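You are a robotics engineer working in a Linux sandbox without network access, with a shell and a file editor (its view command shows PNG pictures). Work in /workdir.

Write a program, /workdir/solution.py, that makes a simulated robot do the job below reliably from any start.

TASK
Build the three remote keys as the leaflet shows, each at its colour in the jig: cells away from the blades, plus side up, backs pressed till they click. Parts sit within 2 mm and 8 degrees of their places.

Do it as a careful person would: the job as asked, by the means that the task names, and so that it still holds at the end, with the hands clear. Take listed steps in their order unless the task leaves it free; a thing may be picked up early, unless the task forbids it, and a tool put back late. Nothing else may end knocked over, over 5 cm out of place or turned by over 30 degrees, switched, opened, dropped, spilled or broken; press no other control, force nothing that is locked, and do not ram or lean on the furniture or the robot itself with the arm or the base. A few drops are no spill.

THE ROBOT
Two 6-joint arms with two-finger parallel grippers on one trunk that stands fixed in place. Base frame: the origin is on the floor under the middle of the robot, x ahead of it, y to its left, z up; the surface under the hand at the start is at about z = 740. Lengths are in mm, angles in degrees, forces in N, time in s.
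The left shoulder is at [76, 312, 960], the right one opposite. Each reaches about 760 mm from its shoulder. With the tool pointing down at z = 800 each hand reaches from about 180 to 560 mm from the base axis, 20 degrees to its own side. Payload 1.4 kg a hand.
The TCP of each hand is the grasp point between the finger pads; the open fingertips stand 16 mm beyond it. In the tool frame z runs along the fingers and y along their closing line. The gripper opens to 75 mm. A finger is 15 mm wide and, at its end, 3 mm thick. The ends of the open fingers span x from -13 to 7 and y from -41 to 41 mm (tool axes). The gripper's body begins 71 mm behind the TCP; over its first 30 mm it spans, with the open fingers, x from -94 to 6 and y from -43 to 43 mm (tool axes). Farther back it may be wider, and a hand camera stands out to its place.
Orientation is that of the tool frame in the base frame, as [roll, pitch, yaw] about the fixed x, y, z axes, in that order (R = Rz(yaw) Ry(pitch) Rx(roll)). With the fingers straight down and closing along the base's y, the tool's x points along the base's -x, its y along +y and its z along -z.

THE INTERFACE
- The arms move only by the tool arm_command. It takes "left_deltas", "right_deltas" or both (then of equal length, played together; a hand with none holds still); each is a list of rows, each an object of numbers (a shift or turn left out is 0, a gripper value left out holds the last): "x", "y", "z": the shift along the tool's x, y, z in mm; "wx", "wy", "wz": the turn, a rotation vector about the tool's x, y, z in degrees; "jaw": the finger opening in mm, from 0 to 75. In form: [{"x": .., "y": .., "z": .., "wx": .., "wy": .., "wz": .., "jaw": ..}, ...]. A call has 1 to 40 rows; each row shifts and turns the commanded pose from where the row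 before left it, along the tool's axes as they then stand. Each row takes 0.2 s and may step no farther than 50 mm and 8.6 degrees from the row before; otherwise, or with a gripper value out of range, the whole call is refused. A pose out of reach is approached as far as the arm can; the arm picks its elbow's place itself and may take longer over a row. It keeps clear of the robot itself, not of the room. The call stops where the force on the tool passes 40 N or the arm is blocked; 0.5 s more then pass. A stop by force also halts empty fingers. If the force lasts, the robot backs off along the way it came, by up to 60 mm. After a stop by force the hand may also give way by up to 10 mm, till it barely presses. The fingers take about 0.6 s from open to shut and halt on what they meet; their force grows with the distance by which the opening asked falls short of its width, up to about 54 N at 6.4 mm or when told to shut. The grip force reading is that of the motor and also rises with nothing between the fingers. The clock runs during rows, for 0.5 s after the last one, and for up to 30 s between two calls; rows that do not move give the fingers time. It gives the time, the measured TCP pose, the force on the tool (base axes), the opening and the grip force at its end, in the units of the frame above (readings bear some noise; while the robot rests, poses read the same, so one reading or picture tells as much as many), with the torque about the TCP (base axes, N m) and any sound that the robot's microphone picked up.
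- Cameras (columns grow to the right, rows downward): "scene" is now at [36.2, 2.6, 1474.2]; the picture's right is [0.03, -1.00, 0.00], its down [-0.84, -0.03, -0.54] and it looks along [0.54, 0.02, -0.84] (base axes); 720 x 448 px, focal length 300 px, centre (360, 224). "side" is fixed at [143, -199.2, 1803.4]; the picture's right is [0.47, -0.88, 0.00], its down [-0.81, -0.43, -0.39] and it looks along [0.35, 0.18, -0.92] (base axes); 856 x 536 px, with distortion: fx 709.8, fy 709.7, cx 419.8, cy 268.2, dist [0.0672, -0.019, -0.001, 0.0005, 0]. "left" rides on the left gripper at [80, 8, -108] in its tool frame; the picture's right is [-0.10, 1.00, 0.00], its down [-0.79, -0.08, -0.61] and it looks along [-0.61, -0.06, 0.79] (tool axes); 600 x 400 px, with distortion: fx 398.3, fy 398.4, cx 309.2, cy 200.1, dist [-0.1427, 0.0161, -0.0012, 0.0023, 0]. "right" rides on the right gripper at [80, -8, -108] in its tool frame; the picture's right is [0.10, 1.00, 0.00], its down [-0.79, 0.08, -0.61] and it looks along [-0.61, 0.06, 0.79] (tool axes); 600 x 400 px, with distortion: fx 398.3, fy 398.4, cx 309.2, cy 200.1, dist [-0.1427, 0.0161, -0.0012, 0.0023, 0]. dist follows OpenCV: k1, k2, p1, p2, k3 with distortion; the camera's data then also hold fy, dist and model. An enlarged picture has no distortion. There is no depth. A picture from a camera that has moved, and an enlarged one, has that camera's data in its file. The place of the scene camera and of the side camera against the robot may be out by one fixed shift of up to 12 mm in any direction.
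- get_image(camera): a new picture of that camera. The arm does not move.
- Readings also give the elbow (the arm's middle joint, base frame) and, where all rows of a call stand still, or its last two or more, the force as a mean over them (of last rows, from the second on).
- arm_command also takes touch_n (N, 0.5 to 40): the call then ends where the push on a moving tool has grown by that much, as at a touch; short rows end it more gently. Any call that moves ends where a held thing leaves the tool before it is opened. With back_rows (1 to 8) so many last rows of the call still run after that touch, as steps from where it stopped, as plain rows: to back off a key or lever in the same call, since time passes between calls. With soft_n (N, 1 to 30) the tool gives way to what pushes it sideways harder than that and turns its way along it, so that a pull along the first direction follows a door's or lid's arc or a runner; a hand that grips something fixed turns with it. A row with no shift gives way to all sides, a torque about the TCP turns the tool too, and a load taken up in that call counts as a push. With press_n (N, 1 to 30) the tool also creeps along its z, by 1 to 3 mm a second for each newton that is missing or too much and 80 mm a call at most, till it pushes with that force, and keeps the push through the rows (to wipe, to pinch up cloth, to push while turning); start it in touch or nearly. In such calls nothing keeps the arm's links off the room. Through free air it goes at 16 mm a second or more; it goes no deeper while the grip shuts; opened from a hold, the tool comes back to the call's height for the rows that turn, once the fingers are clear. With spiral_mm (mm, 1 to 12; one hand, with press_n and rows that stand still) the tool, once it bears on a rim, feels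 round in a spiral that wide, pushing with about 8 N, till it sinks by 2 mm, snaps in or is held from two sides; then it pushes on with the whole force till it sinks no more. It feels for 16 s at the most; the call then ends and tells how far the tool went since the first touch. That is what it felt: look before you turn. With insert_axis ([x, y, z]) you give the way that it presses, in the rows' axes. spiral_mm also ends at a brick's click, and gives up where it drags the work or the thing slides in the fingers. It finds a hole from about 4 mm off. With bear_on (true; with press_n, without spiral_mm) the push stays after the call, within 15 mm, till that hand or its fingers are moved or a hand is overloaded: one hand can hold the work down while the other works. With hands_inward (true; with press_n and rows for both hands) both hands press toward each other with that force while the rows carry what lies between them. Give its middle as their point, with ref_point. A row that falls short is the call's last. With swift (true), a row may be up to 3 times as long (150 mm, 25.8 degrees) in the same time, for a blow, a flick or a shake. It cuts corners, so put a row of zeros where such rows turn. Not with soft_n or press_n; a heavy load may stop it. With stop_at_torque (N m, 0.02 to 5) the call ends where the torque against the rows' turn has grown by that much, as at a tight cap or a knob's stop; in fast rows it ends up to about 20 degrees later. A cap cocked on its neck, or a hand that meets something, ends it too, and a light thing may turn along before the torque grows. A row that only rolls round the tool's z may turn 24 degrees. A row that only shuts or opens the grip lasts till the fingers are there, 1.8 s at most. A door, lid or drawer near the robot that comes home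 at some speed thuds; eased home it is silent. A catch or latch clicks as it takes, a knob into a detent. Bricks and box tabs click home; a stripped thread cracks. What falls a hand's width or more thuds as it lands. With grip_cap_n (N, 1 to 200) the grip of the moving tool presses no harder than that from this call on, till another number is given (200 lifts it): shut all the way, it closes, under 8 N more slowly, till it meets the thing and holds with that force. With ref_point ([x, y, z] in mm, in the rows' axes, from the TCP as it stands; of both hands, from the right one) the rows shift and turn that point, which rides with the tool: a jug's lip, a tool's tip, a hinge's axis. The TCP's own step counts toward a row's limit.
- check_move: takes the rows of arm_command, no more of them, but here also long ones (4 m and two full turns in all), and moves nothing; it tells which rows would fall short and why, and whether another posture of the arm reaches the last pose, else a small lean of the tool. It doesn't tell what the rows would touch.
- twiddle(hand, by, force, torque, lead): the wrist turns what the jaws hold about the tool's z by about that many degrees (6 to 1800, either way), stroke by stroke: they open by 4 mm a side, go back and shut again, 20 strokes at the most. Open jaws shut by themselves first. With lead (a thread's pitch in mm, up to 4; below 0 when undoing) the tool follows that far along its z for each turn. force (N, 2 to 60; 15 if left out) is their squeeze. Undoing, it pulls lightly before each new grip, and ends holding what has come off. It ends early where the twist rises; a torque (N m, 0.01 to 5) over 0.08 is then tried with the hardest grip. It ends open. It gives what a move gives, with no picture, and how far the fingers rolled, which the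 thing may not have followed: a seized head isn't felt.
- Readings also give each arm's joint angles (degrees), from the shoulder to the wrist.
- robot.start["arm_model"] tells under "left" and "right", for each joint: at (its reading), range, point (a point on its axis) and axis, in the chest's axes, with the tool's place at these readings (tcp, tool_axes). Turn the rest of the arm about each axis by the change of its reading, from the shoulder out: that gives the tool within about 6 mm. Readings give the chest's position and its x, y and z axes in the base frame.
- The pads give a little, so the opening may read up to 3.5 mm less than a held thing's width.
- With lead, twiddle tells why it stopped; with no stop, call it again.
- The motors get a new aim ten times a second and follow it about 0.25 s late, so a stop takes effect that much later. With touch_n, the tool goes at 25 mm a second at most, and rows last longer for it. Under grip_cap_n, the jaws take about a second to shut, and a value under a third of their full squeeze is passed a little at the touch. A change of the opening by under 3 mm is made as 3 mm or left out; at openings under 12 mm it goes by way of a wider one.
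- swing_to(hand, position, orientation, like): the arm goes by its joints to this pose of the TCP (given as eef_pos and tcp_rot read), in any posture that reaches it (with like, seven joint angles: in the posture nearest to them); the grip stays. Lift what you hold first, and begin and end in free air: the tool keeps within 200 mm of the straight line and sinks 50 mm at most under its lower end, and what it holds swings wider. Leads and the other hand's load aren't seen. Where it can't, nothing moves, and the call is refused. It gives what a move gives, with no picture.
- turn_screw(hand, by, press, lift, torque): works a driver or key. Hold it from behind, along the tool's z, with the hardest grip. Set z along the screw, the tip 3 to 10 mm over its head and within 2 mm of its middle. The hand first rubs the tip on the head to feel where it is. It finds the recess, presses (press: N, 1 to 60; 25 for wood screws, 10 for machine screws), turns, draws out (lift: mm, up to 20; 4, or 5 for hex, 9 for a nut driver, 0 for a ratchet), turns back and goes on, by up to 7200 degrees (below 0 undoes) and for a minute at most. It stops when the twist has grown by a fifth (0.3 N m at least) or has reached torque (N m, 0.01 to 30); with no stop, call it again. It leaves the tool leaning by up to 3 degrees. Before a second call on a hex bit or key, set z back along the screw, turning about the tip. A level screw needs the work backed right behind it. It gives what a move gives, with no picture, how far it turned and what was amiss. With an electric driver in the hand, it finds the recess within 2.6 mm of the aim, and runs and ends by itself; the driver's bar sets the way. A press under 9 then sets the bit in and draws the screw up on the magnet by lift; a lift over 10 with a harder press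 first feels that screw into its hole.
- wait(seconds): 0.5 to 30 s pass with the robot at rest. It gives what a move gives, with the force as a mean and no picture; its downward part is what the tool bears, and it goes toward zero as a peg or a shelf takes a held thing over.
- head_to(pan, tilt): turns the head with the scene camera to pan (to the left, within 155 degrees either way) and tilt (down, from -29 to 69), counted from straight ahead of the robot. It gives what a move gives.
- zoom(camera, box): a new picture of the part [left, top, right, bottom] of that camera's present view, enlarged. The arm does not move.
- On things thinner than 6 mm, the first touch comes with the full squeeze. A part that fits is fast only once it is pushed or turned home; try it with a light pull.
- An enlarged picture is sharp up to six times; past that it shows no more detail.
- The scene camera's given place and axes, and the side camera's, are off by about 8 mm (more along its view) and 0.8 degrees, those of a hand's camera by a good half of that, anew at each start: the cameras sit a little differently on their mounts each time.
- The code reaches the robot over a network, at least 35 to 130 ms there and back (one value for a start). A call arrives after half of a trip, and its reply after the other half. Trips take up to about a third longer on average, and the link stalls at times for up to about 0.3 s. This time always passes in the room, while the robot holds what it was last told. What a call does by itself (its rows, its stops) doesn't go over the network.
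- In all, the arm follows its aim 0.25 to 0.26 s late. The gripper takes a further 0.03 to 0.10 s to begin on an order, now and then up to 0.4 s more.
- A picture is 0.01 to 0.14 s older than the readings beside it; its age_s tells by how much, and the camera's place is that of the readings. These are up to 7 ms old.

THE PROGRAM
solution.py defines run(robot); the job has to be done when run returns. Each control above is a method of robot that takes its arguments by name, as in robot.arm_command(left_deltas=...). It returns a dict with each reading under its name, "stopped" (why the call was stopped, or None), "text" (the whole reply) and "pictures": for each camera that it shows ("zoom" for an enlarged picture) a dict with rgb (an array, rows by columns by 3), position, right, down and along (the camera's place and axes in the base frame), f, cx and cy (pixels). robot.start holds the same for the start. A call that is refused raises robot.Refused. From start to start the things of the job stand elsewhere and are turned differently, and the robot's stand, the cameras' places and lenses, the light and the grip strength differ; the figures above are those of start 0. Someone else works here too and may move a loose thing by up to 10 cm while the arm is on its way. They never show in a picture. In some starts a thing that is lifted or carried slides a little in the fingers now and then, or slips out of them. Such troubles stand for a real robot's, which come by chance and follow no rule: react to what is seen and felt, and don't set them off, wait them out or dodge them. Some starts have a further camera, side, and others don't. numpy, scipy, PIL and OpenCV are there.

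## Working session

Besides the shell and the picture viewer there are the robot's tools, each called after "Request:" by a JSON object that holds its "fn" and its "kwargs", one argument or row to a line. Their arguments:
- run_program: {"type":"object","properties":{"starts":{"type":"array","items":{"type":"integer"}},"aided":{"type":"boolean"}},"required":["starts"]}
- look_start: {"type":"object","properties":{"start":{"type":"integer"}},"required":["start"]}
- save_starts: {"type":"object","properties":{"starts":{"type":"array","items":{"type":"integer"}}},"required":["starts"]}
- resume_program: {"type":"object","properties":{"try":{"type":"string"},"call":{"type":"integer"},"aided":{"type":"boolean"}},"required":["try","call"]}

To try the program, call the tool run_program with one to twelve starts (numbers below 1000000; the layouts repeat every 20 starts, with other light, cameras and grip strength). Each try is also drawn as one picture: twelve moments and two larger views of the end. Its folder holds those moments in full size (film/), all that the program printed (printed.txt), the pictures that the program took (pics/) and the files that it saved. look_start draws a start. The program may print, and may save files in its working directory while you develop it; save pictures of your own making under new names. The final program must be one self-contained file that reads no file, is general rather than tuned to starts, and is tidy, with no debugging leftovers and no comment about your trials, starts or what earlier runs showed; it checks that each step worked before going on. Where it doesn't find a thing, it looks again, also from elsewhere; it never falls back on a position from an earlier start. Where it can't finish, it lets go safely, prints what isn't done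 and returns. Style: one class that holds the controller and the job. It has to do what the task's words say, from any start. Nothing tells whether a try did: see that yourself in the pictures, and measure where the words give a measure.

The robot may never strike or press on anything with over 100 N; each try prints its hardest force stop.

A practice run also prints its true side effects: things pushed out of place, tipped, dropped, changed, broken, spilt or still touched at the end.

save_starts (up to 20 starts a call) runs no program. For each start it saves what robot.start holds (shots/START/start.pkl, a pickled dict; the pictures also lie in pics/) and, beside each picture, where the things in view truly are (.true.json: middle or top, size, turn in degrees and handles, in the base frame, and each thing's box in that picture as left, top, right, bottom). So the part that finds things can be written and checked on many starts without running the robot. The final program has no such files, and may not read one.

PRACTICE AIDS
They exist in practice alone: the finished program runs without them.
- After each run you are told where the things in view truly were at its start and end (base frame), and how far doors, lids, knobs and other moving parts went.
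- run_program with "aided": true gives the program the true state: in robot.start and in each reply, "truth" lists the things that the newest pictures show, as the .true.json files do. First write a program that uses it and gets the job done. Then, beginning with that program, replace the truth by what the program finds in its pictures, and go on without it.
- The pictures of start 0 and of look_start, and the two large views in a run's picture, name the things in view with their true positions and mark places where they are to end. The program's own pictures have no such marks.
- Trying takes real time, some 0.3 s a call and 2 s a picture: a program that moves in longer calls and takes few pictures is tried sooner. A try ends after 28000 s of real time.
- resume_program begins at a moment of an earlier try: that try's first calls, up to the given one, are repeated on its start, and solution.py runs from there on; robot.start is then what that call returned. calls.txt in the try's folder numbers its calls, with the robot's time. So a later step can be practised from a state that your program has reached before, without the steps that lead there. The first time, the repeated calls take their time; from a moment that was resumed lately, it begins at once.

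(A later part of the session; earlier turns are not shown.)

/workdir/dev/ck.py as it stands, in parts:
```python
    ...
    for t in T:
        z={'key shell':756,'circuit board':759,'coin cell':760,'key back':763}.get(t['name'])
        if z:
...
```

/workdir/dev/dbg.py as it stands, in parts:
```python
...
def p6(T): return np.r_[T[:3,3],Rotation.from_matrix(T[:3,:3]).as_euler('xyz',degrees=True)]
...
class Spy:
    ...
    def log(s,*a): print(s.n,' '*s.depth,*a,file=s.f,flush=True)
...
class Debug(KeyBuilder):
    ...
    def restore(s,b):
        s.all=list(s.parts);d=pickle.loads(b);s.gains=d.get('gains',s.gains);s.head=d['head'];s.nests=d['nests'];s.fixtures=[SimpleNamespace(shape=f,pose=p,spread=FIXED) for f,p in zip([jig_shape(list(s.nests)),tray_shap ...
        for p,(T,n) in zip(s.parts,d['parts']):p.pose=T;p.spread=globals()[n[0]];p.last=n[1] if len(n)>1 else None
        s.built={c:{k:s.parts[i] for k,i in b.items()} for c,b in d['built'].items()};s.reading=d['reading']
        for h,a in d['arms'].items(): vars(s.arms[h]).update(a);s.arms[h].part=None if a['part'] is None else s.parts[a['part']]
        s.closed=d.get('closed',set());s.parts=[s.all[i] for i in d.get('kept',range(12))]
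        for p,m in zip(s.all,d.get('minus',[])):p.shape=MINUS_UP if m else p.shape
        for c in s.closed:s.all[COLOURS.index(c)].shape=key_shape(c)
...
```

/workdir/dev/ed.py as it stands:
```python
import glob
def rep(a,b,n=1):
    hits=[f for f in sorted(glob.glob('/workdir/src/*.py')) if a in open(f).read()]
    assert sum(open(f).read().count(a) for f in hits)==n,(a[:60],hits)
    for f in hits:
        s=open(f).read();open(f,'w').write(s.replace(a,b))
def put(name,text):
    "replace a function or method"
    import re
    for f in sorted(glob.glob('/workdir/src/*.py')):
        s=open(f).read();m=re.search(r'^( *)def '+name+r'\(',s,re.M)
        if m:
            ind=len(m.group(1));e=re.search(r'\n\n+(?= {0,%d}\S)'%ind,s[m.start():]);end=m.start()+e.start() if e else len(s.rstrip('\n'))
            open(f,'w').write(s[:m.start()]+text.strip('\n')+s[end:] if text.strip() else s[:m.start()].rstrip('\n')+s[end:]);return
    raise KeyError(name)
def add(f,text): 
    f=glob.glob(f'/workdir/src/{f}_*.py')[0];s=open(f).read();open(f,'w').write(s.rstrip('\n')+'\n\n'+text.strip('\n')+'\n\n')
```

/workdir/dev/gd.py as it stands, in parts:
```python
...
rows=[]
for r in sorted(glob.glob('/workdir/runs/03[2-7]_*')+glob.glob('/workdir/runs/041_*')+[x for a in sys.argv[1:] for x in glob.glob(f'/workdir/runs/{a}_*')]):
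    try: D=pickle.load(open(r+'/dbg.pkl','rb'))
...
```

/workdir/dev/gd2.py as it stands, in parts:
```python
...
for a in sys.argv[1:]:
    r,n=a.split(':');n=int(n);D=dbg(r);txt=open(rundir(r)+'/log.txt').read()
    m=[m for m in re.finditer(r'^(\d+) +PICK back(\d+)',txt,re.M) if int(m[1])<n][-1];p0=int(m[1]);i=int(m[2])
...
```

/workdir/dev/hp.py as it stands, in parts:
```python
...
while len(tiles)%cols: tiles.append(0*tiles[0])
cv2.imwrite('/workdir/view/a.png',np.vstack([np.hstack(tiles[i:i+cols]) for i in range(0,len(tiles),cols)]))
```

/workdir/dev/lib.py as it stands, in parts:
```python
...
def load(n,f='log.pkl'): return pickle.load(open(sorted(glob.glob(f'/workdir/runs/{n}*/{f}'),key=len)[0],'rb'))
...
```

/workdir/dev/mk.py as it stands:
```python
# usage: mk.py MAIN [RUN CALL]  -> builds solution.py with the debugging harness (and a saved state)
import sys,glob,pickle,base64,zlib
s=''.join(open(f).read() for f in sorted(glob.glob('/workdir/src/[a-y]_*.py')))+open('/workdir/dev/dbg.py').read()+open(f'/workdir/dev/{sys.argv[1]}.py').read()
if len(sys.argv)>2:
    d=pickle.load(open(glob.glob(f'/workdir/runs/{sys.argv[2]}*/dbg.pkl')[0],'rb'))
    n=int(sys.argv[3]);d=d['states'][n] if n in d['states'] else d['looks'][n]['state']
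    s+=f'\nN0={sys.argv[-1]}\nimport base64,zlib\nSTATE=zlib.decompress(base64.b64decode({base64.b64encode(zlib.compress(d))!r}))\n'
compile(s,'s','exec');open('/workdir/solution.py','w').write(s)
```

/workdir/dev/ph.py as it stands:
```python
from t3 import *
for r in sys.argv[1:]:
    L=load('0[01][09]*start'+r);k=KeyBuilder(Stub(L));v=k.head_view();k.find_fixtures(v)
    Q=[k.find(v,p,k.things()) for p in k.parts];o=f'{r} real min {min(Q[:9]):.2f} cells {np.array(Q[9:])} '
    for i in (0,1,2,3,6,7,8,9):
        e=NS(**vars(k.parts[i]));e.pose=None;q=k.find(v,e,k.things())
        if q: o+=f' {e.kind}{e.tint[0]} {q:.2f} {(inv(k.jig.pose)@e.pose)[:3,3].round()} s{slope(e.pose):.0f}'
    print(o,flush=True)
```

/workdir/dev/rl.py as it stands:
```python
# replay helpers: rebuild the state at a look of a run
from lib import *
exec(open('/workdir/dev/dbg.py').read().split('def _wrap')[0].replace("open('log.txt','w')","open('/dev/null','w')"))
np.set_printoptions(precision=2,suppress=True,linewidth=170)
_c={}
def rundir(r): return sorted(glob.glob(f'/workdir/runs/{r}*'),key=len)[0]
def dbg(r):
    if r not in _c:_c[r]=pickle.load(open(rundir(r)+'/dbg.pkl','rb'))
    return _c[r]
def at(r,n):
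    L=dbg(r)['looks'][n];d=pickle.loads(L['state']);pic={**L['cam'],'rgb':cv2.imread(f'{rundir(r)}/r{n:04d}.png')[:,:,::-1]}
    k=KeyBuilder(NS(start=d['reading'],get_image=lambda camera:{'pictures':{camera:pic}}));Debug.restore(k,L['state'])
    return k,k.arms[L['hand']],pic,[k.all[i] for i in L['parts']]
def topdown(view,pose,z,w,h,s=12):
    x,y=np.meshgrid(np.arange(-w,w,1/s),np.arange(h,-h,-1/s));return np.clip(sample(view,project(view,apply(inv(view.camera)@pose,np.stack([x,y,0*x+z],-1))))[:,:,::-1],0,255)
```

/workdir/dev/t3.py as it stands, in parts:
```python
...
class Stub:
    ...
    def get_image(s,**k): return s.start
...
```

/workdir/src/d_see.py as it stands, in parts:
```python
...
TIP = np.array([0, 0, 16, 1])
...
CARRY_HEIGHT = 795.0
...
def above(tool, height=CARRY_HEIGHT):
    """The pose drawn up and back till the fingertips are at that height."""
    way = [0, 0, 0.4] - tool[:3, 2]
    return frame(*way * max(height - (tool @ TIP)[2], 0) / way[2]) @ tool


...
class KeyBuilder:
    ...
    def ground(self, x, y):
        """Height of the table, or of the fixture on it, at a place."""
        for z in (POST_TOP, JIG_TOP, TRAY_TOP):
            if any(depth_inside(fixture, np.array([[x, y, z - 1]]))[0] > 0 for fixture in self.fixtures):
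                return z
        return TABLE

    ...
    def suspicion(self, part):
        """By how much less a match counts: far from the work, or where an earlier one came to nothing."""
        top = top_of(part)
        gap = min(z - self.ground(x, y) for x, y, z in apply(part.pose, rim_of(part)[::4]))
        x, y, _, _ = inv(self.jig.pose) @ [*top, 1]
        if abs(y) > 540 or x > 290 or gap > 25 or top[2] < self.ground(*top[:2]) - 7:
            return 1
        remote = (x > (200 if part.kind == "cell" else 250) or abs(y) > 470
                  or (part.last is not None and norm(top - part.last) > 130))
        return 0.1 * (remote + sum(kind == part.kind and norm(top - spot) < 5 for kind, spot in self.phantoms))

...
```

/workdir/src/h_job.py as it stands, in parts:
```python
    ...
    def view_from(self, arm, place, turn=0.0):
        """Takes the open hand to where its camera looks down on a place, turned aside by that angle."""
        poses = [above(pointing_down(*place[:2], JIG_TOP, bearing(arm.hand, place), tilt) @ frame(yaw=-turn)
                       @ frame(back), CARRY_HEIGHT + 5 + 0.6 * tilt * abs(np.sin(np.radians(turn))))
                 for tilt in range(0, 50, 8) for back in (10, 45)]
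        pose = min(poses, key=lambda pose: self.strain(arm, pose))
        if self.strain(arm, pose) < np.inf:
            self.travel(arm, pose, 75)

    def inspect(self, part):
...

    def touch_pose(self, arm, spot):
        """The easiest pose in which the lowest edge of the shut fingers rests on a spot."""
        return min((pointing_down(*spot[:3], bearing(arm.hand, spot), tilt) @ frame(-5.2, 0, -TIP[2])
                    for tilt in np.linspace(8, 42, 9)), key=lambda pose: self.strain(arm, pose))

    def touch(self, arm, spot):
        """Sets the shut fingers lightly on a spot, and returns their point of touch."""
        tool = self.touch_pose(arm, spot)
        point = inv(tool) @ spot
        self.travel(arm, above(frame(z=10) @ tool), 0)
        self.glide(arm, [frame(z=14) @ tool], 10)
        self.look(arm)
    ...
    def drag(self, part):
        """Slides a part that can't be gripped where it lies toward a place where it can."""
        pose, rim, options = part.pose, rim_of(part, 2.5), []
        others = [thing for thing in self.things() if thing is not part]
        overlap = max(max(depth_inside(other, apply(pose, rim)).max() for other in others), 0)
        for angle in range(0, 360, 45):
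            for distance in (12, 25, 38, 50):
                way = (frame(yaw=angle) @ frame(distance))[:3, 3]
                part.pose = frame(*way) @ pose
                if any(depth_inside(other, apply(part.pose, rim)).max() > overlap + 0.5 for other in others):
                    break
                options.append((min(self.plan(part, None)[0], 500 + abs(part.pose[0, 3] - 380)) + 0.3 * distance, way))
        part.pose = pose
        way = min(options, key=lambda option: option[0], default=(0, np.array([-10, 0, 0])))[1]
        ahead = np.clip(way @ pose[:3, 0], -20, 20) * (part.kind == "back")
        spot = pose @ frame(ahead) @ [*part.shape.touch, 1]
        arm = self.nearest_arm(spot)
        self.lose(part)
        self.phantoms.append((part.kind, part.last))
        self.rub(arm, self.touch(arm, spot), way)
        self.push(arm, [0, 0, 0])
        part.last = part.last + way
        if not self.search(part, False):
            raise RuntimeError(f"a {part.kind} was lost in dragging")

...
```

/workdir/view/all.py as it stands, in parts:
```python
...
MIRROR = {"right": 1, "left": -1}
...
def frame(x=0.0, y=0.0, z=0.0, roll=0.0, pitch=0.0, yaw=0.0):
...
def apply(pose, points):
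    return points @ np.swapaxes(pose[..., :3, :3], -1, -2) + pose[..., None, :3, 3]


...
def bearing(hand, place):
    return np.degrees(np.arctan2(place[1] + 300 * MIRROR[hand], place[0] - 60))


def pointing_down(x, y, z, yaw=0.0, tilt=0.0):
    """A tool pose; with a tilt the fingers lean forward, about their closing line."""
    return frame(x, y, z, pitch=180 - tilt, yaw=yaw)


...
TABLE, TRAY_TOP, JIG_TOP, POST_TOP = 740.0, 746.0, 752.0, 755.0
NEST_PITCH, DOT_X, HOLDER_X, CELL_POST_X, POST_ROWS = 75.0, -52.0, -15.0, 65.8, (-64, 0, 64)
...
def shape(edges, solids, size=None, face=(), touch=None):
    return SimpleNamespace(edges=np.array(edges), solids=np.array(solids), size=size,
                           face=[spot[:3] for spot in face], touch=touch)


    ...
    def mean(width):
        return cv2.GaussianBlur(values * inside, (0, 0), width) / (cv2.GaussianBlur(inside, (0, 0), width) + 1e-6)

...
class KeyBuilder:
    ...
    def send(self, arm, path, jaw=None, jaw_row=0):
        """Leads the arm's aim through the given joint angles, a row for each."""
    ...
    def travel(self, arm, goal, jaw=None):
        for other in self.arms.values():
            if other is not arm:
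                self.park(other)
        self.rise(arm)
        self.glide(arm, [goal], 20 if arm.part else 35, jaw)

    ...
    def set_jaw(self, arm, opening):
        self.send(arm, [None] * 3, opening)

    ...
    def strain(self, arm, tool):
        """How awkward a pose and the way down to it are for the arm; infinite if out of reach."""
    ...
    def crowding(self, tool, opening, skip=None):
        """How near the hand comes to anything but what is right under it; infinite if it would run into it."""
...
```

```bash
cd /workdir; dev/lg 044_start119 458 490 | grep -v " plan " | cut -c1-170; echo; dev/lg 044_start117 425 466 | cut -c1-190; echo; dev/lg 044_start115 374 394 | cut -c1-190; echo;  dev/lg 044_start121 547 568 | cut -c1-190
```

```text
458 FIT_PART back red
458 PICK back6 
460 look r cam 0.15/102/2 jump 0.5 0 back 0.89 [690.9 -227.1 740.8 1.4 -0.1 -104.9]
462 look r cam 0.03/79/2 jump 0 0.0 back 0.84 [726.2 -249.2 740.8 -1.6 0.4 75.2]
464 look r cam 0.78/84/1 jump 0.9 0.2 back 0.78 [726.4 -249.1 740.7 -1.7 0.4 74.9]
464 DRAG back6
464 TROUBLE drag a pose is out of reach
464 TROUBLE pick a pose is out of reach
464 TROUBLE fit_part a pose is out of reach
464 RECOVER
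464 SURVEY
474 FIT_PART back red
474 PICK back6 
476 look r cam 0.72/84/1 jump 1.4 0.5 back 0.72 [725.5 -247.7 740.0 0 0 75.3]F
476 DRAG back6
476 TROUBLE drag a pose is out of reach
476 TROUBLE pick a pose is out of reach
476 TROUBLE fit_part a pose is out of reach
476 RECOVER
476 SURVEY
486 FIT_PART back red
486 PICK back6 
488 look r cam 0.76/84/1 jump 0.6 0.3 back 0.77 [725.6 -247.5 740.0 0 0 75.6]F
488 DRAG back6
488 TROUBLE drag a pose is out of reach
488 TROUBLE pick a pose is out of reach
488 TROUBLE fit_part a pose is out of reach
488 RECOVER
488 SURVEY

425 INSERT left blue 135
426 look l cam 0.84/678/1 jump 1.2 0.1 held 0.82 [-5.4 0 -17.3 0.4 -31.3 180.0] at [479.9 -83.8 793.9 0.1 -0.4 137.7]
428 look l cam 0.83/655/1 jump 1.0 0 held 0.83 [-5.4 -0.1 -17.3 0.4 -31.3 180.0] at [485.2 -88.4 767.6 -0.1 -0.7 137.5]
438 servo 10 left [-0.1 -0.5 0.2 -0.2 -0.2 0.0] F [-1.1 0.1 0.7]
439 look l cam 0.82/650/1 jump 0.4 0.1 held 0.73 [-5.0 0 -17.1 0.4 -31.6 180.0] at [489.3 -90.3 764.7 0 -0.2 137.8]
443 servo 4 left [0.4 -0.2 -0.8 -0.2 -0.1 0.2] F [0.9 -1.1 0.1]
444 look l cam 0.82/651/1 jump 0.7 0.1 held 0.82 [-4.9 0 -17.1 0.5 -31.7 180.0] at [490.5 -90.6 764.0 0.1 0.1 137.9]
446 servo 2 left [0.4 0 -0.3 -0.2 0 -0.1] F [-1.3 1.2 1.3]
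447 look l cam 0.82/657/1 jump 0.2 0 held 0.76 [-4.9 0 -17.0 0.5 -31.8 180.0] at [491.1 -89.9 764.0 0.2 0.1 138.0]
447 servo 0 left [0.5 0.1 -0.3 -0.2 0 -0.0] F [-1.3 1.2 1.3]
447 LET_GO left 3
448 jaw 23.0 23.5 0.1
451 look l cam 0.85/868/1 jump 0.6 0.1
451 SEATED? cell [2.0 -0.7 1.1 0 11.2] flat [1.0 -0.9 -0.0] 0.67 1.00
452 INK 0.284 o0.66 [13]
452 NUDGE left cell10 blue True 11
455 look l cam 0.84/692/1 jump 1.2 0.2
457 servo 2 left [-0.5 0 0.3 0.2 0.2 -0.1] F [-1.7 1.0 0.6]
461 rubbed [-5.2 1.9 3.0]
465 look l cam 0.85/863/1 jump 1.0 0.2
465 SEATED? cell [-1.6 1.9 1.2 0 2.1] flat [-0.6 0.9 -0.0] 0.96 0.95
466 INK 0.325 o0.58 [0]
466 SURVEY

374 INK 0.305 o0.79 [0]
374 FIT_PART cell blue
374 plan 35 left turn 90 tool [543.7 203.2 771.2 0 0 -106.5] w 20 3.0s
374 PICK cell10 
374 plan 35 left turn 90 tool [543.7 203.2 771.2 0 0 -106.5] w 20 3.6s
376 look l cam 0.87/219/1 jump 1.3 0.2 cell 1.00 [544.0 203.3 755.0 0 0 -76.5]F
377 INK 0.125 o0.89 [0]
379 look l cam 0.80/140/1 jump 0.3 0.1 cell 0.99 [544.0 203.2 755.0 0 0 -76.5]F
380 servo 1 left [0.5 -0.6 0.7 0.1 0.2 -0.2] F [-1.3 0.3 1.7]
381 look l cam 0.77/122/1 jump 0.7 0.1 cell 0.94 [544.0 203.1 755.0 0 0 -76.5]F
392 servo 11 left [-0.6 0.3 -0.5 0.1 -0.1 -0.1] F [-4.5 1.7 -0.6]
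393 look l cam 0.43/96/2 jump 1.0 0.1 cell 0.61 [533.0 206.4 751.5 -1.2 35.4 163.1]
393 TROUBLE pick a pose is out of reach
393 TROUBLE fit_part a pose is out of reach
393 RECOVER
393 SURVEY

547 FIT_PART back red
547 plan 111 right turn 0 tool [578.2 -387.1 760.0 0 -30.0 -4.9] w 68 0.0s
547 PICK back6 
547 plan 111 right turn 0 tool [578.2 -387.1 760.0 0 -30.0 -4.9] w 68 0.0s
549 look r cam 0.88/160/1 jump 0.6 0.5 back 0.96 [582.4 -387.6 740.0 0 0.0 -95.1]F
551 look r cam 0.85/129/1 jump 0.4 0.2 back 0.86 [582.5 -387.7 740.0 0 0.0 -95.2]F
558 servo 7 left [0.4 0.1 -0.2 -0.1 0.1 0.0] F [-1.6 0.5 -0.3]
559 look r cam 0.85/133/1 jump 0.1 0.1 back 0.85 [582.6 -387.7 740.0 0 0.0 -95.3]F
561 servo 2 left [0 0.3 -0.1 -0.1 0.1 0.0] F [-5.1 1.0 0.3]
562 look r cam 0.72/117/1 jump 0.2 0.1 back 0.76 [582.6 -387.7 740.0 0 0.0 -95.3]F
562 servo 0 left [-0.2 0.1 0 -0.1 0.1 0.1] F [-5.1 1.0 0.3]
563 jaw 64.5 67.3 24.6
565 look r cam 0.85/88/1 jump 0.4 0.3 held 0.89 [-6.2 0 -19.3 -29.4 0.1 -90.2] at [567.4 -385.8 789.1 0.9 -0.1 -95.3]
566 INSERT right red 0
567 look r cam 0.83/414/1 jump 1.7 0.4 held 0.81 [-6.2 0 -19.3 -29.3 0.1 -90.1] at [509.9 70.8 794.8 0.5 -0.6 0.6]
567 TROUBLE insert a pose is out of reach
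567 TROUBLE fit_part a pose is out of reach
567 RECOVER
567 SET_DOWN right 
```

```bash
cd /workdir/dev; export OMP_NUM_THREADS=1; cat > x.py <<'EOF'
from rl import *
D=dbg('044_start117');last=None
for n,L in sorted([*D['looks'].items(),*D['heads'].items()]):
    if n>445:
        o=[(t['name'][-5:],t['centre'],t['tilt'],t['yaw']) for t in L['truth'] or [] if norm(np.subtract(t['centre'],[500,-90,760]))<30]
        if o!=last: print(n,o)
        last=o
ims=[]
for n in (452,466): ims.append(D['zooms'][n][0]['rgb'][:,:,::-1])
ims.append(cv2.imread(rundir('044_start117')+'/r0465.png'))
cv2.imwrite('/workdir/view/a.png',np.hstack([cv2.resize(i,(600,400)) for i in ims]))
EOF
python3 x.py
```

```text
447 [('board', [509.0, -89.0, 759.0], 0, -87.0), ('shell', [528.0, -88.0, 756.0], 0, -87.0), (' cell', [494.0, -91.0, 765.0], 1, -86.0)]
451 [('board', [509.0, -89.0, 759.0], 0, -87.0), ('shell', [528.0, -88.0, 756.0], 0, -87.0), (' cell', [495.0, -90.0, 762.0], 13, -86.0)]
465 [('board', [509.0, -89.0, 759.0], 0, -87.0), ('shell', [528.0, -88.0, 756.0], 0, -87.0), (' cell', [494.0, -90.0, 760.0], 0, -87.0)]
582 [('board', [509.0, -89.0, 759.0], 0, -87.0), ('shell', [528.0, -88.0, 756.0], 0, -87.0), (' cell', [494.0, -90.0, 760.0], 0, -87.0), (' back', [506.0, -91.0, 775.0], 1, -87.0)]
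584 [('board', [509.0, -89.0, 759.0], 0, -87.0), ('shell', [528.0, -88.0, 756.0], 0, -87.0), (' cell', [494.0, -90.0, 760.0], 0, -87.0), (' back', [508.0, -88.0, 771.0], 2, -87.0)]
586 [('board', [509.0, -89.0, 760.0], 11, -87.0), ('shell', [528.0, -88.0, 756.0], 0, -87.0), (' cell', [494.0, -90.0, 761.0], 11, -87.0), (' back', [509.0, -87.0, 766.0], 2, -87.0)]
600 [('board', [507.0, -89.0, 759.0], 1, -86.0), ('shell', [527.0, -88.0, 756.0], 1, -87.0), (' cell', [492.0, -90.0, 762.0], 2, -90.0), (' back', [507.0, -89.0, 763.0], 1, -87.0)]
604 [('board', [508.0, -89.0, 759.0], 0, -86.0), ('shell', [527.0, -88.0, 756.0], 0, -87.0), (' cell', [492.0, -90.0, 762.0], 2, -90.0), (' back', [507.0, -89.0, 763.0], 0, -87.0)]
```

View /workdir/view/a.png

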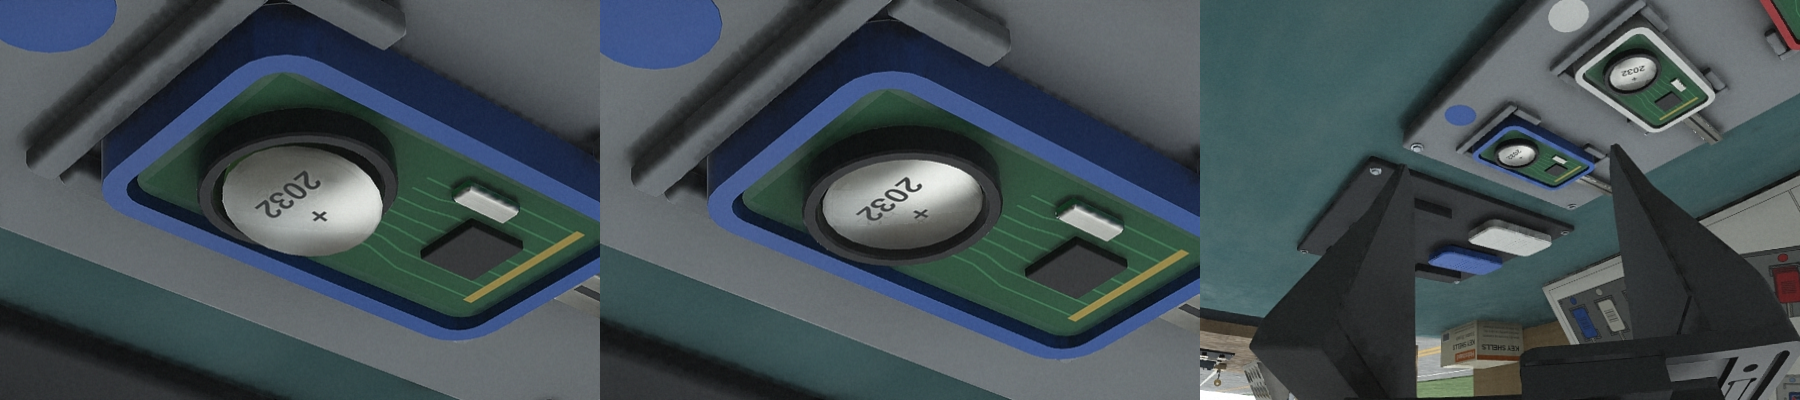

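```bash
cd /workdir/dev; export OMP_NUM_THREADS=1; ./lg 044_start117 580 604 | cut -c1-190; cat > x.py <<'EOF'
from rl import *
import re
tot=0
for r in sorted(glob.glob('/workdir/runs/03[2-7]_*')+glob.glob('/workdir/runs/04[14]_*')):
    try: D=pickle.load(open(r+'/dbg.pkl','rb'))
    except Exception: continue
    o=[]
    for n,L in sorted(D['looks'].items()):
        S=pickle.loads(L['state']);A=S['arms'][L['hand']]
        for c,b in S['built'].items():
            if 'board' in b:
                P=S['parts'][b['board']][0]
                for t in L['truth'] or []:
                    if t['name']=='circuit board' and norm(np.subtract(t['centre'],P[:3,3])[:2])<30:
                        tot+=1
                        if t['tilt']>2: o.append(f"{n}{c[0]} t{t['tilt']} hold{A['part']} d{((L['tool']@TIP)[:3]-P[:3,3]).round()}")
    if o: print(r[-12:],o)
print(tot)
EOF
python3 x.py
```

```text
580 look r cam 0.87/294/1 jump 0.6 0.5 held 0.88 [-4.3 -0.4 -19.0 0.9 -19.4 179.4] at [500.4 -88.7 799.0 0.4 0.7 -178.0]
582 look r cam 0.80/217/1 jump 1.0 0.2 held 0.82 [-4.3 -0.4 -19.0 0.8 -19.4 179.6] at [504.0 -91.0 769.7 0.1 -0.4 -177.3]
582 SNAP_ON right blue 180
582 TUCK_IN right blue 180
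583 servo 1 left [-0.4 -0.3 1.0 -0.4 0.1 0.0] F [7.1 3.0 -1.7]
584 look r cam 0.79/219/1 jump 0.1 0.1 held 0.82 [-4.3 -0.4 -19.0 0.7 -19.5 179.6] at [505.7 -88.6 765.6 -1.5 0.6 -177.3]
584 servo 0 left [-0.3 -0.3 0.9 -0.3 0.2 -0.0] F [7.1 3.0 -1.7]
585 servo 1 left [1.1 1.0 1.0 0 0 -0.3] F [-6.8 -3.3 1.1]
586 look r cam 0.76/222/1 jump 1.1 0.1 held 0.80 [-4.2 -0.4 -19.0 0.7 -19.6 179.7] at [506.8 -87.5 761.2 -1.8 0.7 -177.4]
593 tucked 2.9 [-1.8 -2.9 1.0]
595 jaw 30.0 37.0 50.0
598 SOUND heard: snap ['stopped', 'text', 'time', 'chest position', 'chest axes', 'head pan, tilt', 'heard', 'truth', 'pictures']
598 pressed 14 [-3.3 -1.2 11.2]
600 look r cam 0.77/180/1 jump 1.3 0.2 held 0.68 [-4.2 -0.4 -19.0 0.7 -19.4 179.7] at [505.4 -89.7 758.2 -0.1 0.6 -177.7]
600 LET_GO right 12
601 jaw 50.0 50.0 0.1
604 look r cam 0.89/234/1 jump 0.7 0.3
604 SEATED? shell [0.2 -0.3 -0.2 0 0.7] flat [-0.2 -0.4 -0.1] 0.95 0.95
604 SURVEY
/032_start41 ['920b t4 hold8 d[-0.  4. 14.]']
/035_start43 ['789b t11 hold8 d[ 3.  2. 13.]']
/036_start61 ['525r t4 hold6 d[ 5.  2. 14.]']
/036_start62 ['527w t4 hold7 d[ 1.  1. 10.]']
/036_start63 ['591w t5 hold7 d[ 1.  6. 14.]', '609w t5 hold7 d[ 1.  7. 14.]']
/036_start65 ['525r t8 hold6 d[ 3.  2. 15.]', '528r t8 hold6 d[ 3.  1. 15.]']
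/036_start69 ['614r t4 hold6 d[ 3. -0. 11.]']
/037_start68 ['549r t4 hold6 d[ 2. -0. 11.]', '603w t11 hold7 d[ 6.  2. 11.]']
/037_start73 ['678w t3 hold7 d[ 3.  2. 11.]']
/037_start77 ['586r t9 hold6 d[ 4.  3. 16.]']
/041_start91 ['376b t9 holdNone d[-53.  35.  49.]', '380b t9 holdNone d[-15.  -2.  19.]']
044_start113 ['706b t4 hold8 d[-9. -2.  7.]']
044_start116 ['568r t3 hold6 d[ 5.  2. 14.]']
044_start117 ['586b t11 hold8 d[ 4.  2. 11.]']
044_start121 ['729b t4 hold8 d[ 2.  6. 12.]']
044_start124 ['601w t10 hold7 d[ 4.  2. 14.]']
12150
```

```bash
cd /workdir/dev; export OMP_NUM_THREADS=1; cat > bt.py <<'EOF'
from rl import *
import re
rows=[]
for r in sorted(x for a in sys.argv[1:] for x in glob.glob(f'/workdir/runs/{a}_*')):
    try: D=pickle.load(open(r+'/dbg.pkl','rb'))
    except Exception: continue
    txt=open(r+'/log.txt').read()
    for m in re.finditer(r'^(\d+) +tucked (\S+) \[(.*)\]\n(?:.*\n){1,3}?\d+ +pressed (\d+)',txt,re.M):
        n=int(m[1]);k=max(k for k in D['looks'] if k<n);L=D['looks'][k];k2=min(k for k in D['looks'] if k>n)
        S=pickle.loads(D['looks'][k2]['state']);A=S['arms'][L['hand']];b=S['built'][L['colour']];mm=MIRROR[L['hand']]
        sh,bo=S['parts'][b['shell']][0],S['parts'][b['board']][0];P=inv(sh)@L['tool']@A['hold'];H=(inv(sh)@bo@[HOLDER_X,0,0,1])
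        t=[t['tilt'] for t in L['truth'] or [] if t['name']=='circuit board' and norm(np.subtract(t['centre'],bo[:3,3])[:2])<30]
        rows.append([P[0,3],mm*P[1,3],P[2,3]-6.2,H[0],mm*H[1],t[0] if t else -1,float(m[2]),*map(float,m[3].split()),int(m[4])])
R=np.array(rows);print(len(R));print('x y z | hx hy | tilt | pull tx ty tz | P');print(np.percentile(R,[0,5,25,50,75,95,100],axis=0).round(1))
print(R[(R[:,5]>2)|(R[:,-1]>14)].round(1))
low=R[R[:,2]<3.8];d=low[:,1]-low[:,4]
for a,b in ((-3,0.5),(0.5,1),(1,1.5),(1.5,2),(2,2.5),(2.5,9)):
    s=(d>a)&(d<=b);print(a,b,s.sum(),(low[s,5]>2).sum(),low[s,9].mean().round(1))
EOF
python3 bt.py '03[2-7]' 041 044
```

```text
141
x y z | hx hy | tilt | pull tx ty tz | P
[[ -1.6  -0.9   1.  -16.   -1.1  -1.    1.7  -8.3  -4.5  -0.1   5. ]
 [ -0.5  -0.1   1.3 -15.7  -0.9   0.    1.7  -2.7  -3.    0.6  11. ]
 [  0.3   0.4   2.  -15.4  -0.6   0.    1.7  -1.9  -2.2   1.   11. ]
 [  0.8   0.8   2.6 -14.8  -0.3   0.    2.1  -1.5  -1.8   1.3  11. ]
 [  1.6   1.2   3.7 -14.4   0.5   0.    2.5  -1.   -1.2   1.6  14. ]
 [  2.7   1.8   4.5 -14.2   0.8   4.    2.9  -0.4   2.    2.1  14. ]
 [  3.5   3.4   5.1 -14.2   1.3  11.    2.9   0.1   3.    2.6  23. ]]
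[[  0.7   1.6   4.4 -14.2   0.6   4.    1.7  -1.7  -2.2   1.4  11. ]
 [  1.1   1.    3.1 -14.5  -0.7  11.    2.5  -1.1  -1.5   0.9  14. ]
 [  1.5   1.5   4.1 -14.5  -0.6   4.    2.1  -1.5  -1.    1.7  11. ]
 [  1.6   2.    3.6 -14.5   0.8   4.    1.7  -1.5  -2.1   1.1  11. ]
 [  2.    1.4   3.1 -14.2  -1.    0.    2.9  -2.3  -2.3   1.   23. ]
 [  2.3   1.6   4.2 -14.2  -1.    5.    1.7  -0.4  -1.9   2.5   8. ]
 [  2.1   1.6   4.3 -14.2  -1.    5.    2.1  -1.5  -1.8   1.8  11. ]
 [  2.3   0.9   3.7 -15.7   0.6   4.    2.1  -1.5  -2.4   1.1  11. ]
 [  1.6   1.    3.3 -14.4   0.6   4.    2.9  -3.2   3.    1.   11. ]
 [  2.1   1.1   3.7 -14.4  -0.9  11.    1.7  -1.   -1.3   2.   14. ]
 [  0.    0.2   2.1 -15.5   0.5   0.    1.7  -1.9  -2.2   1.6  17. ]
 [  2.2   1.4   3.9 -14.9  -0.3   3.    1.7  -1.3  -1.7   1.4  14. ]
 [ -0.4   1.8   4.  -14.3  -0.7   9.    2.5  -1.9  -2.1   2.6  11. ]
 [ -0.3  -0.1   2.1 -14.5  -0.6   0.    2.9  -8.3  -4.5   1.8  23. ]
 [  2.    1.8   4.3 -15.1  -0.5   3.    2.1  -0.9  -0.8   1.8  14. ]
 [  2.    1.7   3.  -14.4  -0.4  11.    2.9  -1.8  -2.9   1.   14. ]
 [  1.6   1.3   3.7 -15.6  -0.9   4.    2.5  -1.6  -1.4   1.2  14. ]
 [  0.8   1.2   3.7 -14.7  -0.6  10.    2.5  -1.4  -1.8   0.6  11. ]]
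-3 0.5 45 2 1.4
0.5 1 21 0 1.3
1 1.5 22 1 1.1
1.5 2 14 2 1.2
2 2.5 7 3 1.4
2.5 9 1 0 0.7
```

```bash
cd /workdir; cat > dev/m5.py <<'EOF'
def main(k):
    k.restore(STATE);arm=k.arms['right']
    def show(n):
        k.robot.get_image(camera='right')
        print(n,k.reading['right_ft_force'],k.reading.get('heard'),[(t['name'][-5:],*map(int,t['centre']),t['tilt']) for t in k.robot.truth if norm(np.subtract(t['centre'],[500,-90,760]))<30])
    show(586)
    for n,aim in AIMS:
        aim=np.array(aim)
        if n==595: k.set_jaw(arm,30)
        else: k.send(arm,np.linspace(arm.aim,aim,4+int(abs(aim-arm.aim).max()/4))[1:])
        show(n)
EOF
python3 - <<'EOF'
import pickle
D=pickle.load(open('/workdir/runs/044_start117/dbg.pkl','rb'))
open('/workdir/dev/m5.py','a').write('AIMS='+repr([(n,a['right'].tolist()) for n,_,a in D['calls'] if 586<n<600])+'\n')
EOF
python3 dev/mk.py m5 044_start117 586 586
```

```text
(no output)
```

Request:
{"fn": "resume_program", "kwargs": {
  "try": "044_start117",
  "call": 586,
  "aided": true
}}

```text
start 117: the program ran to its end; ended at 654 s after 27 calls; force stops 0; side effects: fob shell blue is still touched; fob back blue is still touched; picture: runs/045_start117/film.png
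truly, at the start (base frame, mm): key shell middle [500.0, 231.0, 759.0], turned -93.0 degrees; circuit board middle [493.0, -196.0, 759.0], turned -87.0 degrees; coin cell middle [580.0, 299.0, 757.0], turned -87.0 degrees; key shell middle [495.0, 168.0, 759.0], turned -89.0 degrees; circuit board middle [498.0, -258.0, 759.0], turned -86.0 degrees; coin cell middle [583.0, 235.0, 757.0], turned -87.0 degrees; key shell middle [488.0, 294.0, 759.0], turned -88.0 degrees; circuit board middle [500.0, -323.0, 759.0], turned -87.0 degrees; coin cell middle [586.0, 196.0, 748.0], turned -93.0 degrees; key back middle [591.0, -425.0, 744.0], turned -143.0 degrees; key back middle [583.0, -191.0, 754.0], turned -87.0 degrees; key back middle [586.0, -258.0, 754.0], turned -87.0 degrees
truly, at the end (base frame, mm): key shell middle [520.0, 61.0, 756.0], turned -87.0 degrees; circuit board middle [500.0, 61.0, 759.0], turned -87.0 degrees; coin cell middle [485.0, 60.0, 760.0], turned -119.0 degrees; key shell middle [524.0, -13.0, 756.0], turned -87.0 degrees; circuit board middle [507.0, -90.0, 759.0], turned -87.0 degrees; coin cell middle [490.0, -14.0, 760.0], turned -115.0 degrees; key shell middle [527.0, -88.0, 756.0], turned -87.0 degrees; circuit board middle [504.0, -14.0, 759.0], turned -87.0 degrees; coin cell middle [492.0, -91.0, 760.0], turned -87.0 degrees; key back middle [500.0, 60.0, 763.0], turned -87.0 degrees; key back middle [504.0, -14.0, 763.0], turned -87.0 degrees; key back middle [507.0, -89.0, 763.0], turned -87.0 degrees; leaflet middle [809.0, -83.0, 873.0], turned -82.0 degrees
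586 [-6.8, -3.3, 1.1] None [('board', 509, -89, 760, 11), ('shell', 528, -88, 756, 0), (' cell', 494, -90, 761, 11), (' back', 509, -87, 766, 2)]
587 [4.6, 3.4, 0.1] None [('board', 507, -90, 759, 1), ('shell', 527, -88, 757, 1), (' cell', 492, -91, 760, 1), (' back', 507, -90, 766, 2)]
588 [3.0, 1.3, 0.3] None [('board', 507, -90, 759, 0), ('shell', 527, -88, 756, 0), (' cell', 492, -91, 760, 0), (' back', 507, -90, 765, 2)]
589 [0.9, 1.6, 0.6] None [('board', 507, -90, 759, 0), ('shell', 527, -88, 756, 0), (' cell', 492, -91, 760, 0), (' back', 507, -90, 765, 2)]
590 [3.3, 2.8, 1.5] None [('board', 507, -90, 759, 0), ('shell', 527, -88, 756, 0), (' cell', 492, -91, 760, 0), (' back', 507, -90, 765, 2)]
591 [3.2, 2.1, 1.2] None [('board', 507, -90, 759, 0), ('shell', 527, -88, 756, 0), (' cell', 492, -91, 760, 0), (' back', 507, -90, 765, 2)]
592 [3.2, 2.7, 0.6] None [('board', 507, -90, 759, 0), ('shell', 527, -88, 756, 0), (' cell', 492, -91, 760, 0), (' back', 507, -90, 765, 2)]
593 [4.3, 2.6, 1.7] None [('board', 507, -90, 759, 0), ('shell', 527, -88, 756, 0), (' cell', 492, -91, 760, 0), (' back', 507, -90, 765, 2)]
594 [-3.2, -0.9, 6.0] None [('board', 507, -90, 759, 0), ('shell', 527, -88, 756, 0), (' cell', 492, -91, 760, 0), (' back', 507, -90, 764, 1)]
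595 [-1.3, -1.6, 4.8] None [('board', 507, -90, 759, 0), ('shell', 527, -88, 756, 0), (' cell', 492, -91, 760, 0), (' back', 507, -90, 764, 1)]
596 [-2.4, -1.5, 8.2] None [('board', 507, -90, 759, 0), ('shell', 527, -88, 756, 0), (' cell', 492, -91, 760, 0), (' back', 507, -90, 764, 1)]
597 [-2.4, -1.2, 7.8] snap [('board', 507, -90, 759, 1), ('shell', 527, -88, 756, 1), (' cell', 492, -91, 760, 1), (' back', 507, -89, 763, 1)]
598 [-1.8, -0.1, 11.8] None [('board', 507, -90, 759, 1), ('shell', 527, -88, 756, 1), (' cell', 492, -91, 760, 1), (' back', 507, -89, 763, 1)]
599 [-3.0, -1.2, 1.9] None [('board', 507, -90, 759, 1), ('shell', 527, -88, 756, 1), (' cell', 492, -91, 760, 1), (' back', 507, -89, 763, 1)]
```

```bash
cd /workdir; cat > solution.py <<'EOF'
import numpy as np
def run(robot):
    T=robot.get_image(camera='right')['truth']
    print([(t['name'][-5:],*map(int,t['centre']),t['tilt']) for t in T if np.linalg.norm(np.subtract(t['centre'],[500,-90,760]))<30])
EOF
```

```text
(no output)
```

Request:
{"fn": "resume_program", "kwargs": {
  "try": "044_start117",
  "call": 593,
  "aided": true
}}

```text
start 117: the program ran to its end; ended at 644 s after 1 calls; force stops 0; side effects: fob back blue is still touched; picture: runs/046_start117/film.png
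truly, at the start (base frame, mm): key shell middle [500.0, 231.0, 759.0], turned -93.0 degrees; circuit board middle [493.0, -196.0, 759.0], turned -87.0 degrees; coin cell middle [580.0, 299.0, 757.0], turned -87.0 degrees; key shell middle [495.0, 168.0, 759.0], turned -89.0 degrees; circuit board middle [498.0, -258.0, 759.0], turned -86.0 degrees; coin cell middle [583.0, 235.0, 757.0], turned -87.0 degrees; key shell middle [488.0, 294.0, 759.0], turned -88.0 degrees; circuit board middle [500.0, -323.0, 759.0], turned -87.0 degrees; coin cell middle [586.0, 196.0, 748.0], turned -93.0 degrees; key back middle [591.0, -425.0, 744.0], turned -143.0 degrees; key back middle [583.0, -191.0, 754.0], turned -87.0 degrees; key back middle [586.0, -258.0, 754.0], turned -87.0 degrees
truly, at the end (base frame, mm): key shell middle [520.0, 61.0, 756.0], turned -87.0 degrees; key shell middle [524.0, -13.0, 756.0], turned -87.0 degrees; key shell middle [527.0, -88.0, 757.0], turned -87.0 degrees; key back middle [500.0, 60.0, 763.0], turned -87.0 degrees; key back middle [504.0, -14.0, 763.0], turned -87.0 degrees; key back middle [507.0, -90.0, 765.0], turned -87.0 degrees; leaflet middle [809.0, -83.0, 873.0], turned -82.0 degrees
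[('shell', 527, -88, 757, 2), (' back', 507, -90, 765, 2)]
```

```bash
cd /workdir/dev; export OMP_NUM_THREADS=1; cat > x.py <<'EOF'
from rl import *
k,arm,pic,(p,)=at('044_start119',476)
print(p6(p.pose),arm.bias[6:12],p6(dbg('044_start119')['looks'][476]['tool']@frame(pitch=180)))
for roll in (0,45,70,90,105,-45,-70,-90,-105):
    o=[]
    for tilt in (20,25,30,35,42,48):
        best=0
        for x in range(560,820,4):
            spot=np.array([x,-248,749,1.])
            T=pointing_down(0,0,0,bearing('right',spot),tilt)@frame(yaw=roll)
            c=np.array([(a,b,16) for a in(-5.2,5.2) for b in (-2.7,2.7)]);c=apply(T,c);c=c[c[:,2].argmin()]
            T=frame(*(spot[:3]-c))@T
            if k.strain(arm,T)<np.inf: best=x;cr=k.crowding(T,0,p)
        o.append(f'{tilt}:{best}({cr:.0f})')
    print(roll,*o)
EOF
python3 x.py; cd ..; python3 - <<'EOF'
import cv2,numpy as np
r='/workdir/runs/044_start119/'
cv2.imwrite('/workdir/view/a.png',np.hstack([cv2.resize(cv2.imread(r+f'o{n:04d}.jpg'),(600,400)) for n in (460,462,476)]))
EOF
```

```text
[ 725.84 -247.29  740.     -0.     -0.     75.2 ] [-5.62 10.57  1.96 -0.19 -0.55 -0.39] [ 642.02 -250.92  809.66    0.92  -39.53    4.44]
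0 20:616(0) 25:640(0) 30:660(0) 35:684(0) 42:712(0) 48:732(26)
45 20:628(0) 25:648(0) 30:672(0) 35:692(0) 42:720(0) 48:740(0)
70 20:644(0) 25:664(0) 30:684(0) 35:704(0) 42:732(0) 48:752(0)
90 20:660(0) 25:680(0) 30:700(0) 35:716(0) 42:744(0) 48:760(5)
105 20:668(0) 25:688(0) 30:708(0) 35:728(0) 42:752(inf) 48:768(inf)
-45 20:628(0) 25:648(0) 30:672(0) 35:692(0) 42:720(0) 48:740(0)
-70 20:644(0) 25:664(0) 30:688(0) 35:708(0) 42:732(0) 48:752(0)
-90 20:660(0) 25:680(0) 30:700(0) 35:720(0) 42:744(0) 48:764(5)
-105 20:672(0) 25:692(0) 30:712(0) 35:728(16) 42:752(inf) 48:768(inf)
```

View /workdir/view/a.png

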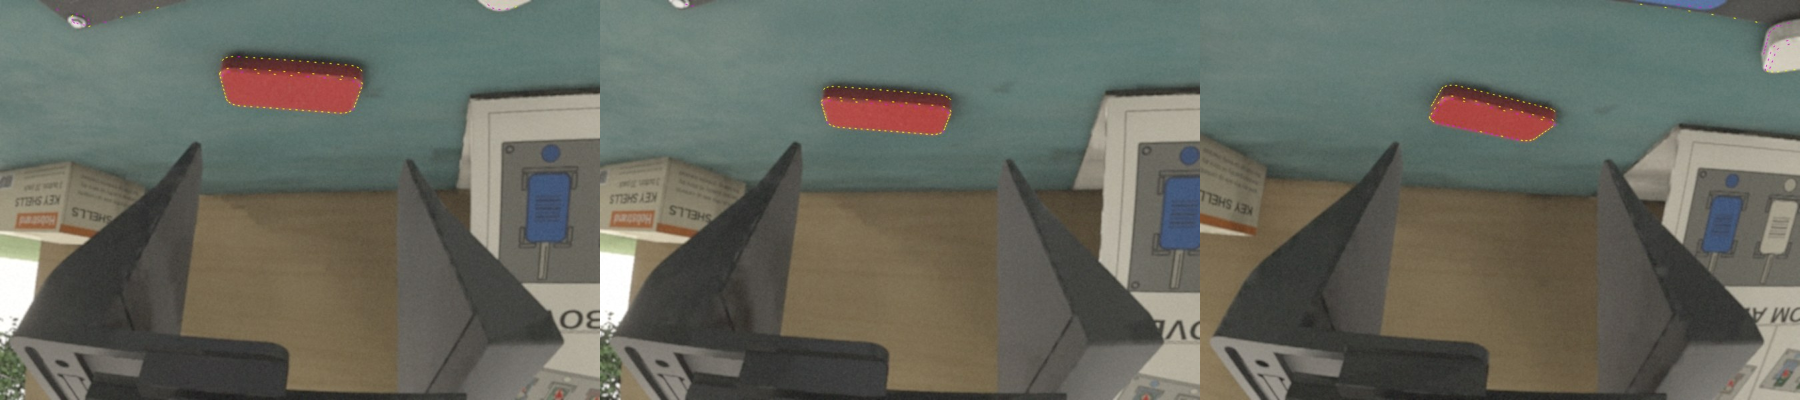

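```bash
cd /workdir/dev; python3 - <<'EOF'
from ed import *
put('touch_pose','''    def touch_pose(self, arm, spot):
        """The easiest pose in which the shut fingers rest on a spot. Rolled aside, they reach farther."""
        m, way = MIRROR[arm.hand], bearing(arm.hand, spot)
        plain, rolled = frame(-5.2, 0, -TIP[2]), frame(yaw=80 * m) @ frame(-5.2, 2.7 * m, -TIP[2])
        for grip, tilts in ((plain, np.linspace(8, 42, 9)), (rolled, (36, 39, 42)), (rolled, (45, 48))):
            pose = min((pointing_down(*spot[:3], way, tilt) @ grip for tilt in tilts),
                       key=lambda pose: self.strain(arm, pose))
            if self.strain(arm, pose) < np.inf:
                break
        return pose
''')
rep('''        poses = [above(pointing_down(*place[:2], JIG_TOP, bearing(arm.hand, place), tilt) @ frame(yaw=-turn)
                       @ frame(back), CARRY_HEIGHT + 5 + 0.6 * tilt * abs(np.sin(np.radians(turn))))
                 for tilt in range(0, 50, 8) for back in (10, 45)]
        pose = min(poses, key=lambda pose: self.strain(arm, pose))
        if self.strain(arm, pose) < np.inf:
            self.travel(arm, pose, 75)
''','''        for backs in ((10, 45), (90,)):
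            poses = [above(pointing_down(*place[:2], JIG_TOP, bearing(arm.hand, place), tilt) @ frame(yaw=-turn)
                           @ frame(back), CARRY_HEIGHT + 5 + 0.6 * tilt * abs(np.sin(np.radians(turn))))
                     for tilt in range(0, 50, 8) for back in backs]
            pose = min(poses, key=lambda pose: self.strain(arm, pose))
            if self.strain(arm, pose) < np.inf:
                self.travel(arm, pose, 75)
                return
''')
rep('''        ahead = np.clip(way @ pose[:3, 0], -20, 20) * (part.kind == "back")
        spot = pose @ frame(ahead) @ [*part.shape.touch, 1]
''','''        ahead = np.clip(way @ pose[:3, :2], [-20, -6], [20, 6]) * (part.kind == "back")
        spot = pose @ frame(*ahead) @ [*part.shape.touch, 1]
''')
rep('''        if abs(y) > 540 or x > 290 or gap > 25 or top[2] < self.ground(*top[:2]) - 7:
            return 1
        remote = (x > (200 if part.kind == "cell" else 250) or abs(y) > 470
                  or (part.last is not None and norm(top - part.last) > 130))
''','''        far = 250 if part.kind == "back" else 200
        if abs(y) > 540 or x > far + 90 or gap > 25 or top[2] < self.ground(*top[:2]) - 7:
            return 1
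        remote = x > far or abs(y) > 470 or (part.last is not None and norm(top - part.last) > 130)
''')
EOF
export OMP_NUM_THREADS=1; (timeout 500 python3 ph.py 1 3 5 6 7 > /tmp/a.txt 2>&1 &) ; timeout 500 python3 ph.py 10 11 12 19; sleep 25; cat /tmp/a.txt; cd ..; grep -n -A14 "def touch_pose" src/h_job.py | tail -5; python3 dev/mk.py m2 044_start119 474 474
```

```text
10 real min 0.87 cells [0.99 0.98 1.  ]  cellw 0.45 [-67. 111.  -4.] s51
11 real min 0.70 cells [1.   0.99 0.97] 
12 real min 0.86 cells [1.   1.   0.89] 
19 real min 0.91 cells [0.97 0.99 0.87] 
1 real min 0.87 cells [0.99 0.98 1.  ]  cellw 0.45 [-67. 111.  -4.] s51
3 real min 0.91 cells [0.99 1.   0.89] 
5 real min 0.92 cells [0.96 0.9  0.9 ] 
6 real min 0.91 cells [0.96 1.   0.62] 
7 real min 0.87 cells [1.   0.99 0.99] 
276-
277-    def touch(self, arm, spot):
278-        """Sets the shut fingers lightly on a spot, and returns their point of touch."""
279-        tool = self.touch_pose(arm, spot)
280-        point = inv(tool) @ spot
```

Request:
{"fn": "resume_program", "kwargs": {
  "try": "044_start119",
  "call": 474,
  "aided": true
}}

```text
start 119: the program ran to its end; ended at 661 s after 178 calls; force stops 0; side effects: none; picture: runs/047_start119/film.png
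truly, at the start (base frame, mm): key shell middle [457.0, 256.0, 759.0], turned -84.0 degrees; circuit board middle [487.0, -169.0, 759.0], turned -84.0 degrees; coin cell middle [545.0, 330.0, 757.0], turned -84.0 degrees; key shell middle [452.0, 194.0, 759.0], turned -82.0 degrees; circuit board middle [500.0, -229.0, 759.0], turned -85.0 degrees; coin cell middle [545.0, 263.0, 755.0], turned -69.0 degrees; key shell middle [457.0, 321.0, 759.0], turned -89.0 degrees; circuit board middle [512.0, -291.0, 759.0], turned -84.0 degrees; coin cell middle [540.0, 214.0, 748.0], turned -76.0 degrees; key back middle [686.0, -222.0, 744.0], turned -16.0 degrees; key back middle [619.0, -132.0, 747.0], turned -142.0 degrees; key back middle [584.0, -223.0, 754.0], turned -84.0 degrees
truly, at the end (base frame, mm): key shell middle [499.0, 89.0, 756.0], turned -84.0 degrees; circuit board middle [479.0, 87.0, 759.0], turned -84.0 degrees; coin cell middle [465.0, 85.0, 760.0], turned -148.0 degrees; key shell middle [508.0, 15.0, 756.0], turned -84.0 degrees; circuit board middle [495.0, -62.0, 759.0], turned -83.0 degrees; coin cell middle [481.0, -63.0, 760.0], turned -158.0 degrees; key shell middle [515.0, -60.0, 756.0], turned -84.0 degrees; circuit board middle [488.0, 13.0, 759.0], turned -83.0 degrees; coin cell middle [473.0, 12.0, 760.0], turned -103.0 degrees; key back middle [479.0, 87.0, 763.0], turned 97.0 degrees; key back middle [488.0, 13.0, 763.0], turned -82.0 degrees; key back middle [495.0, -62.0, 763.0], turned -84.0 degrees
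```

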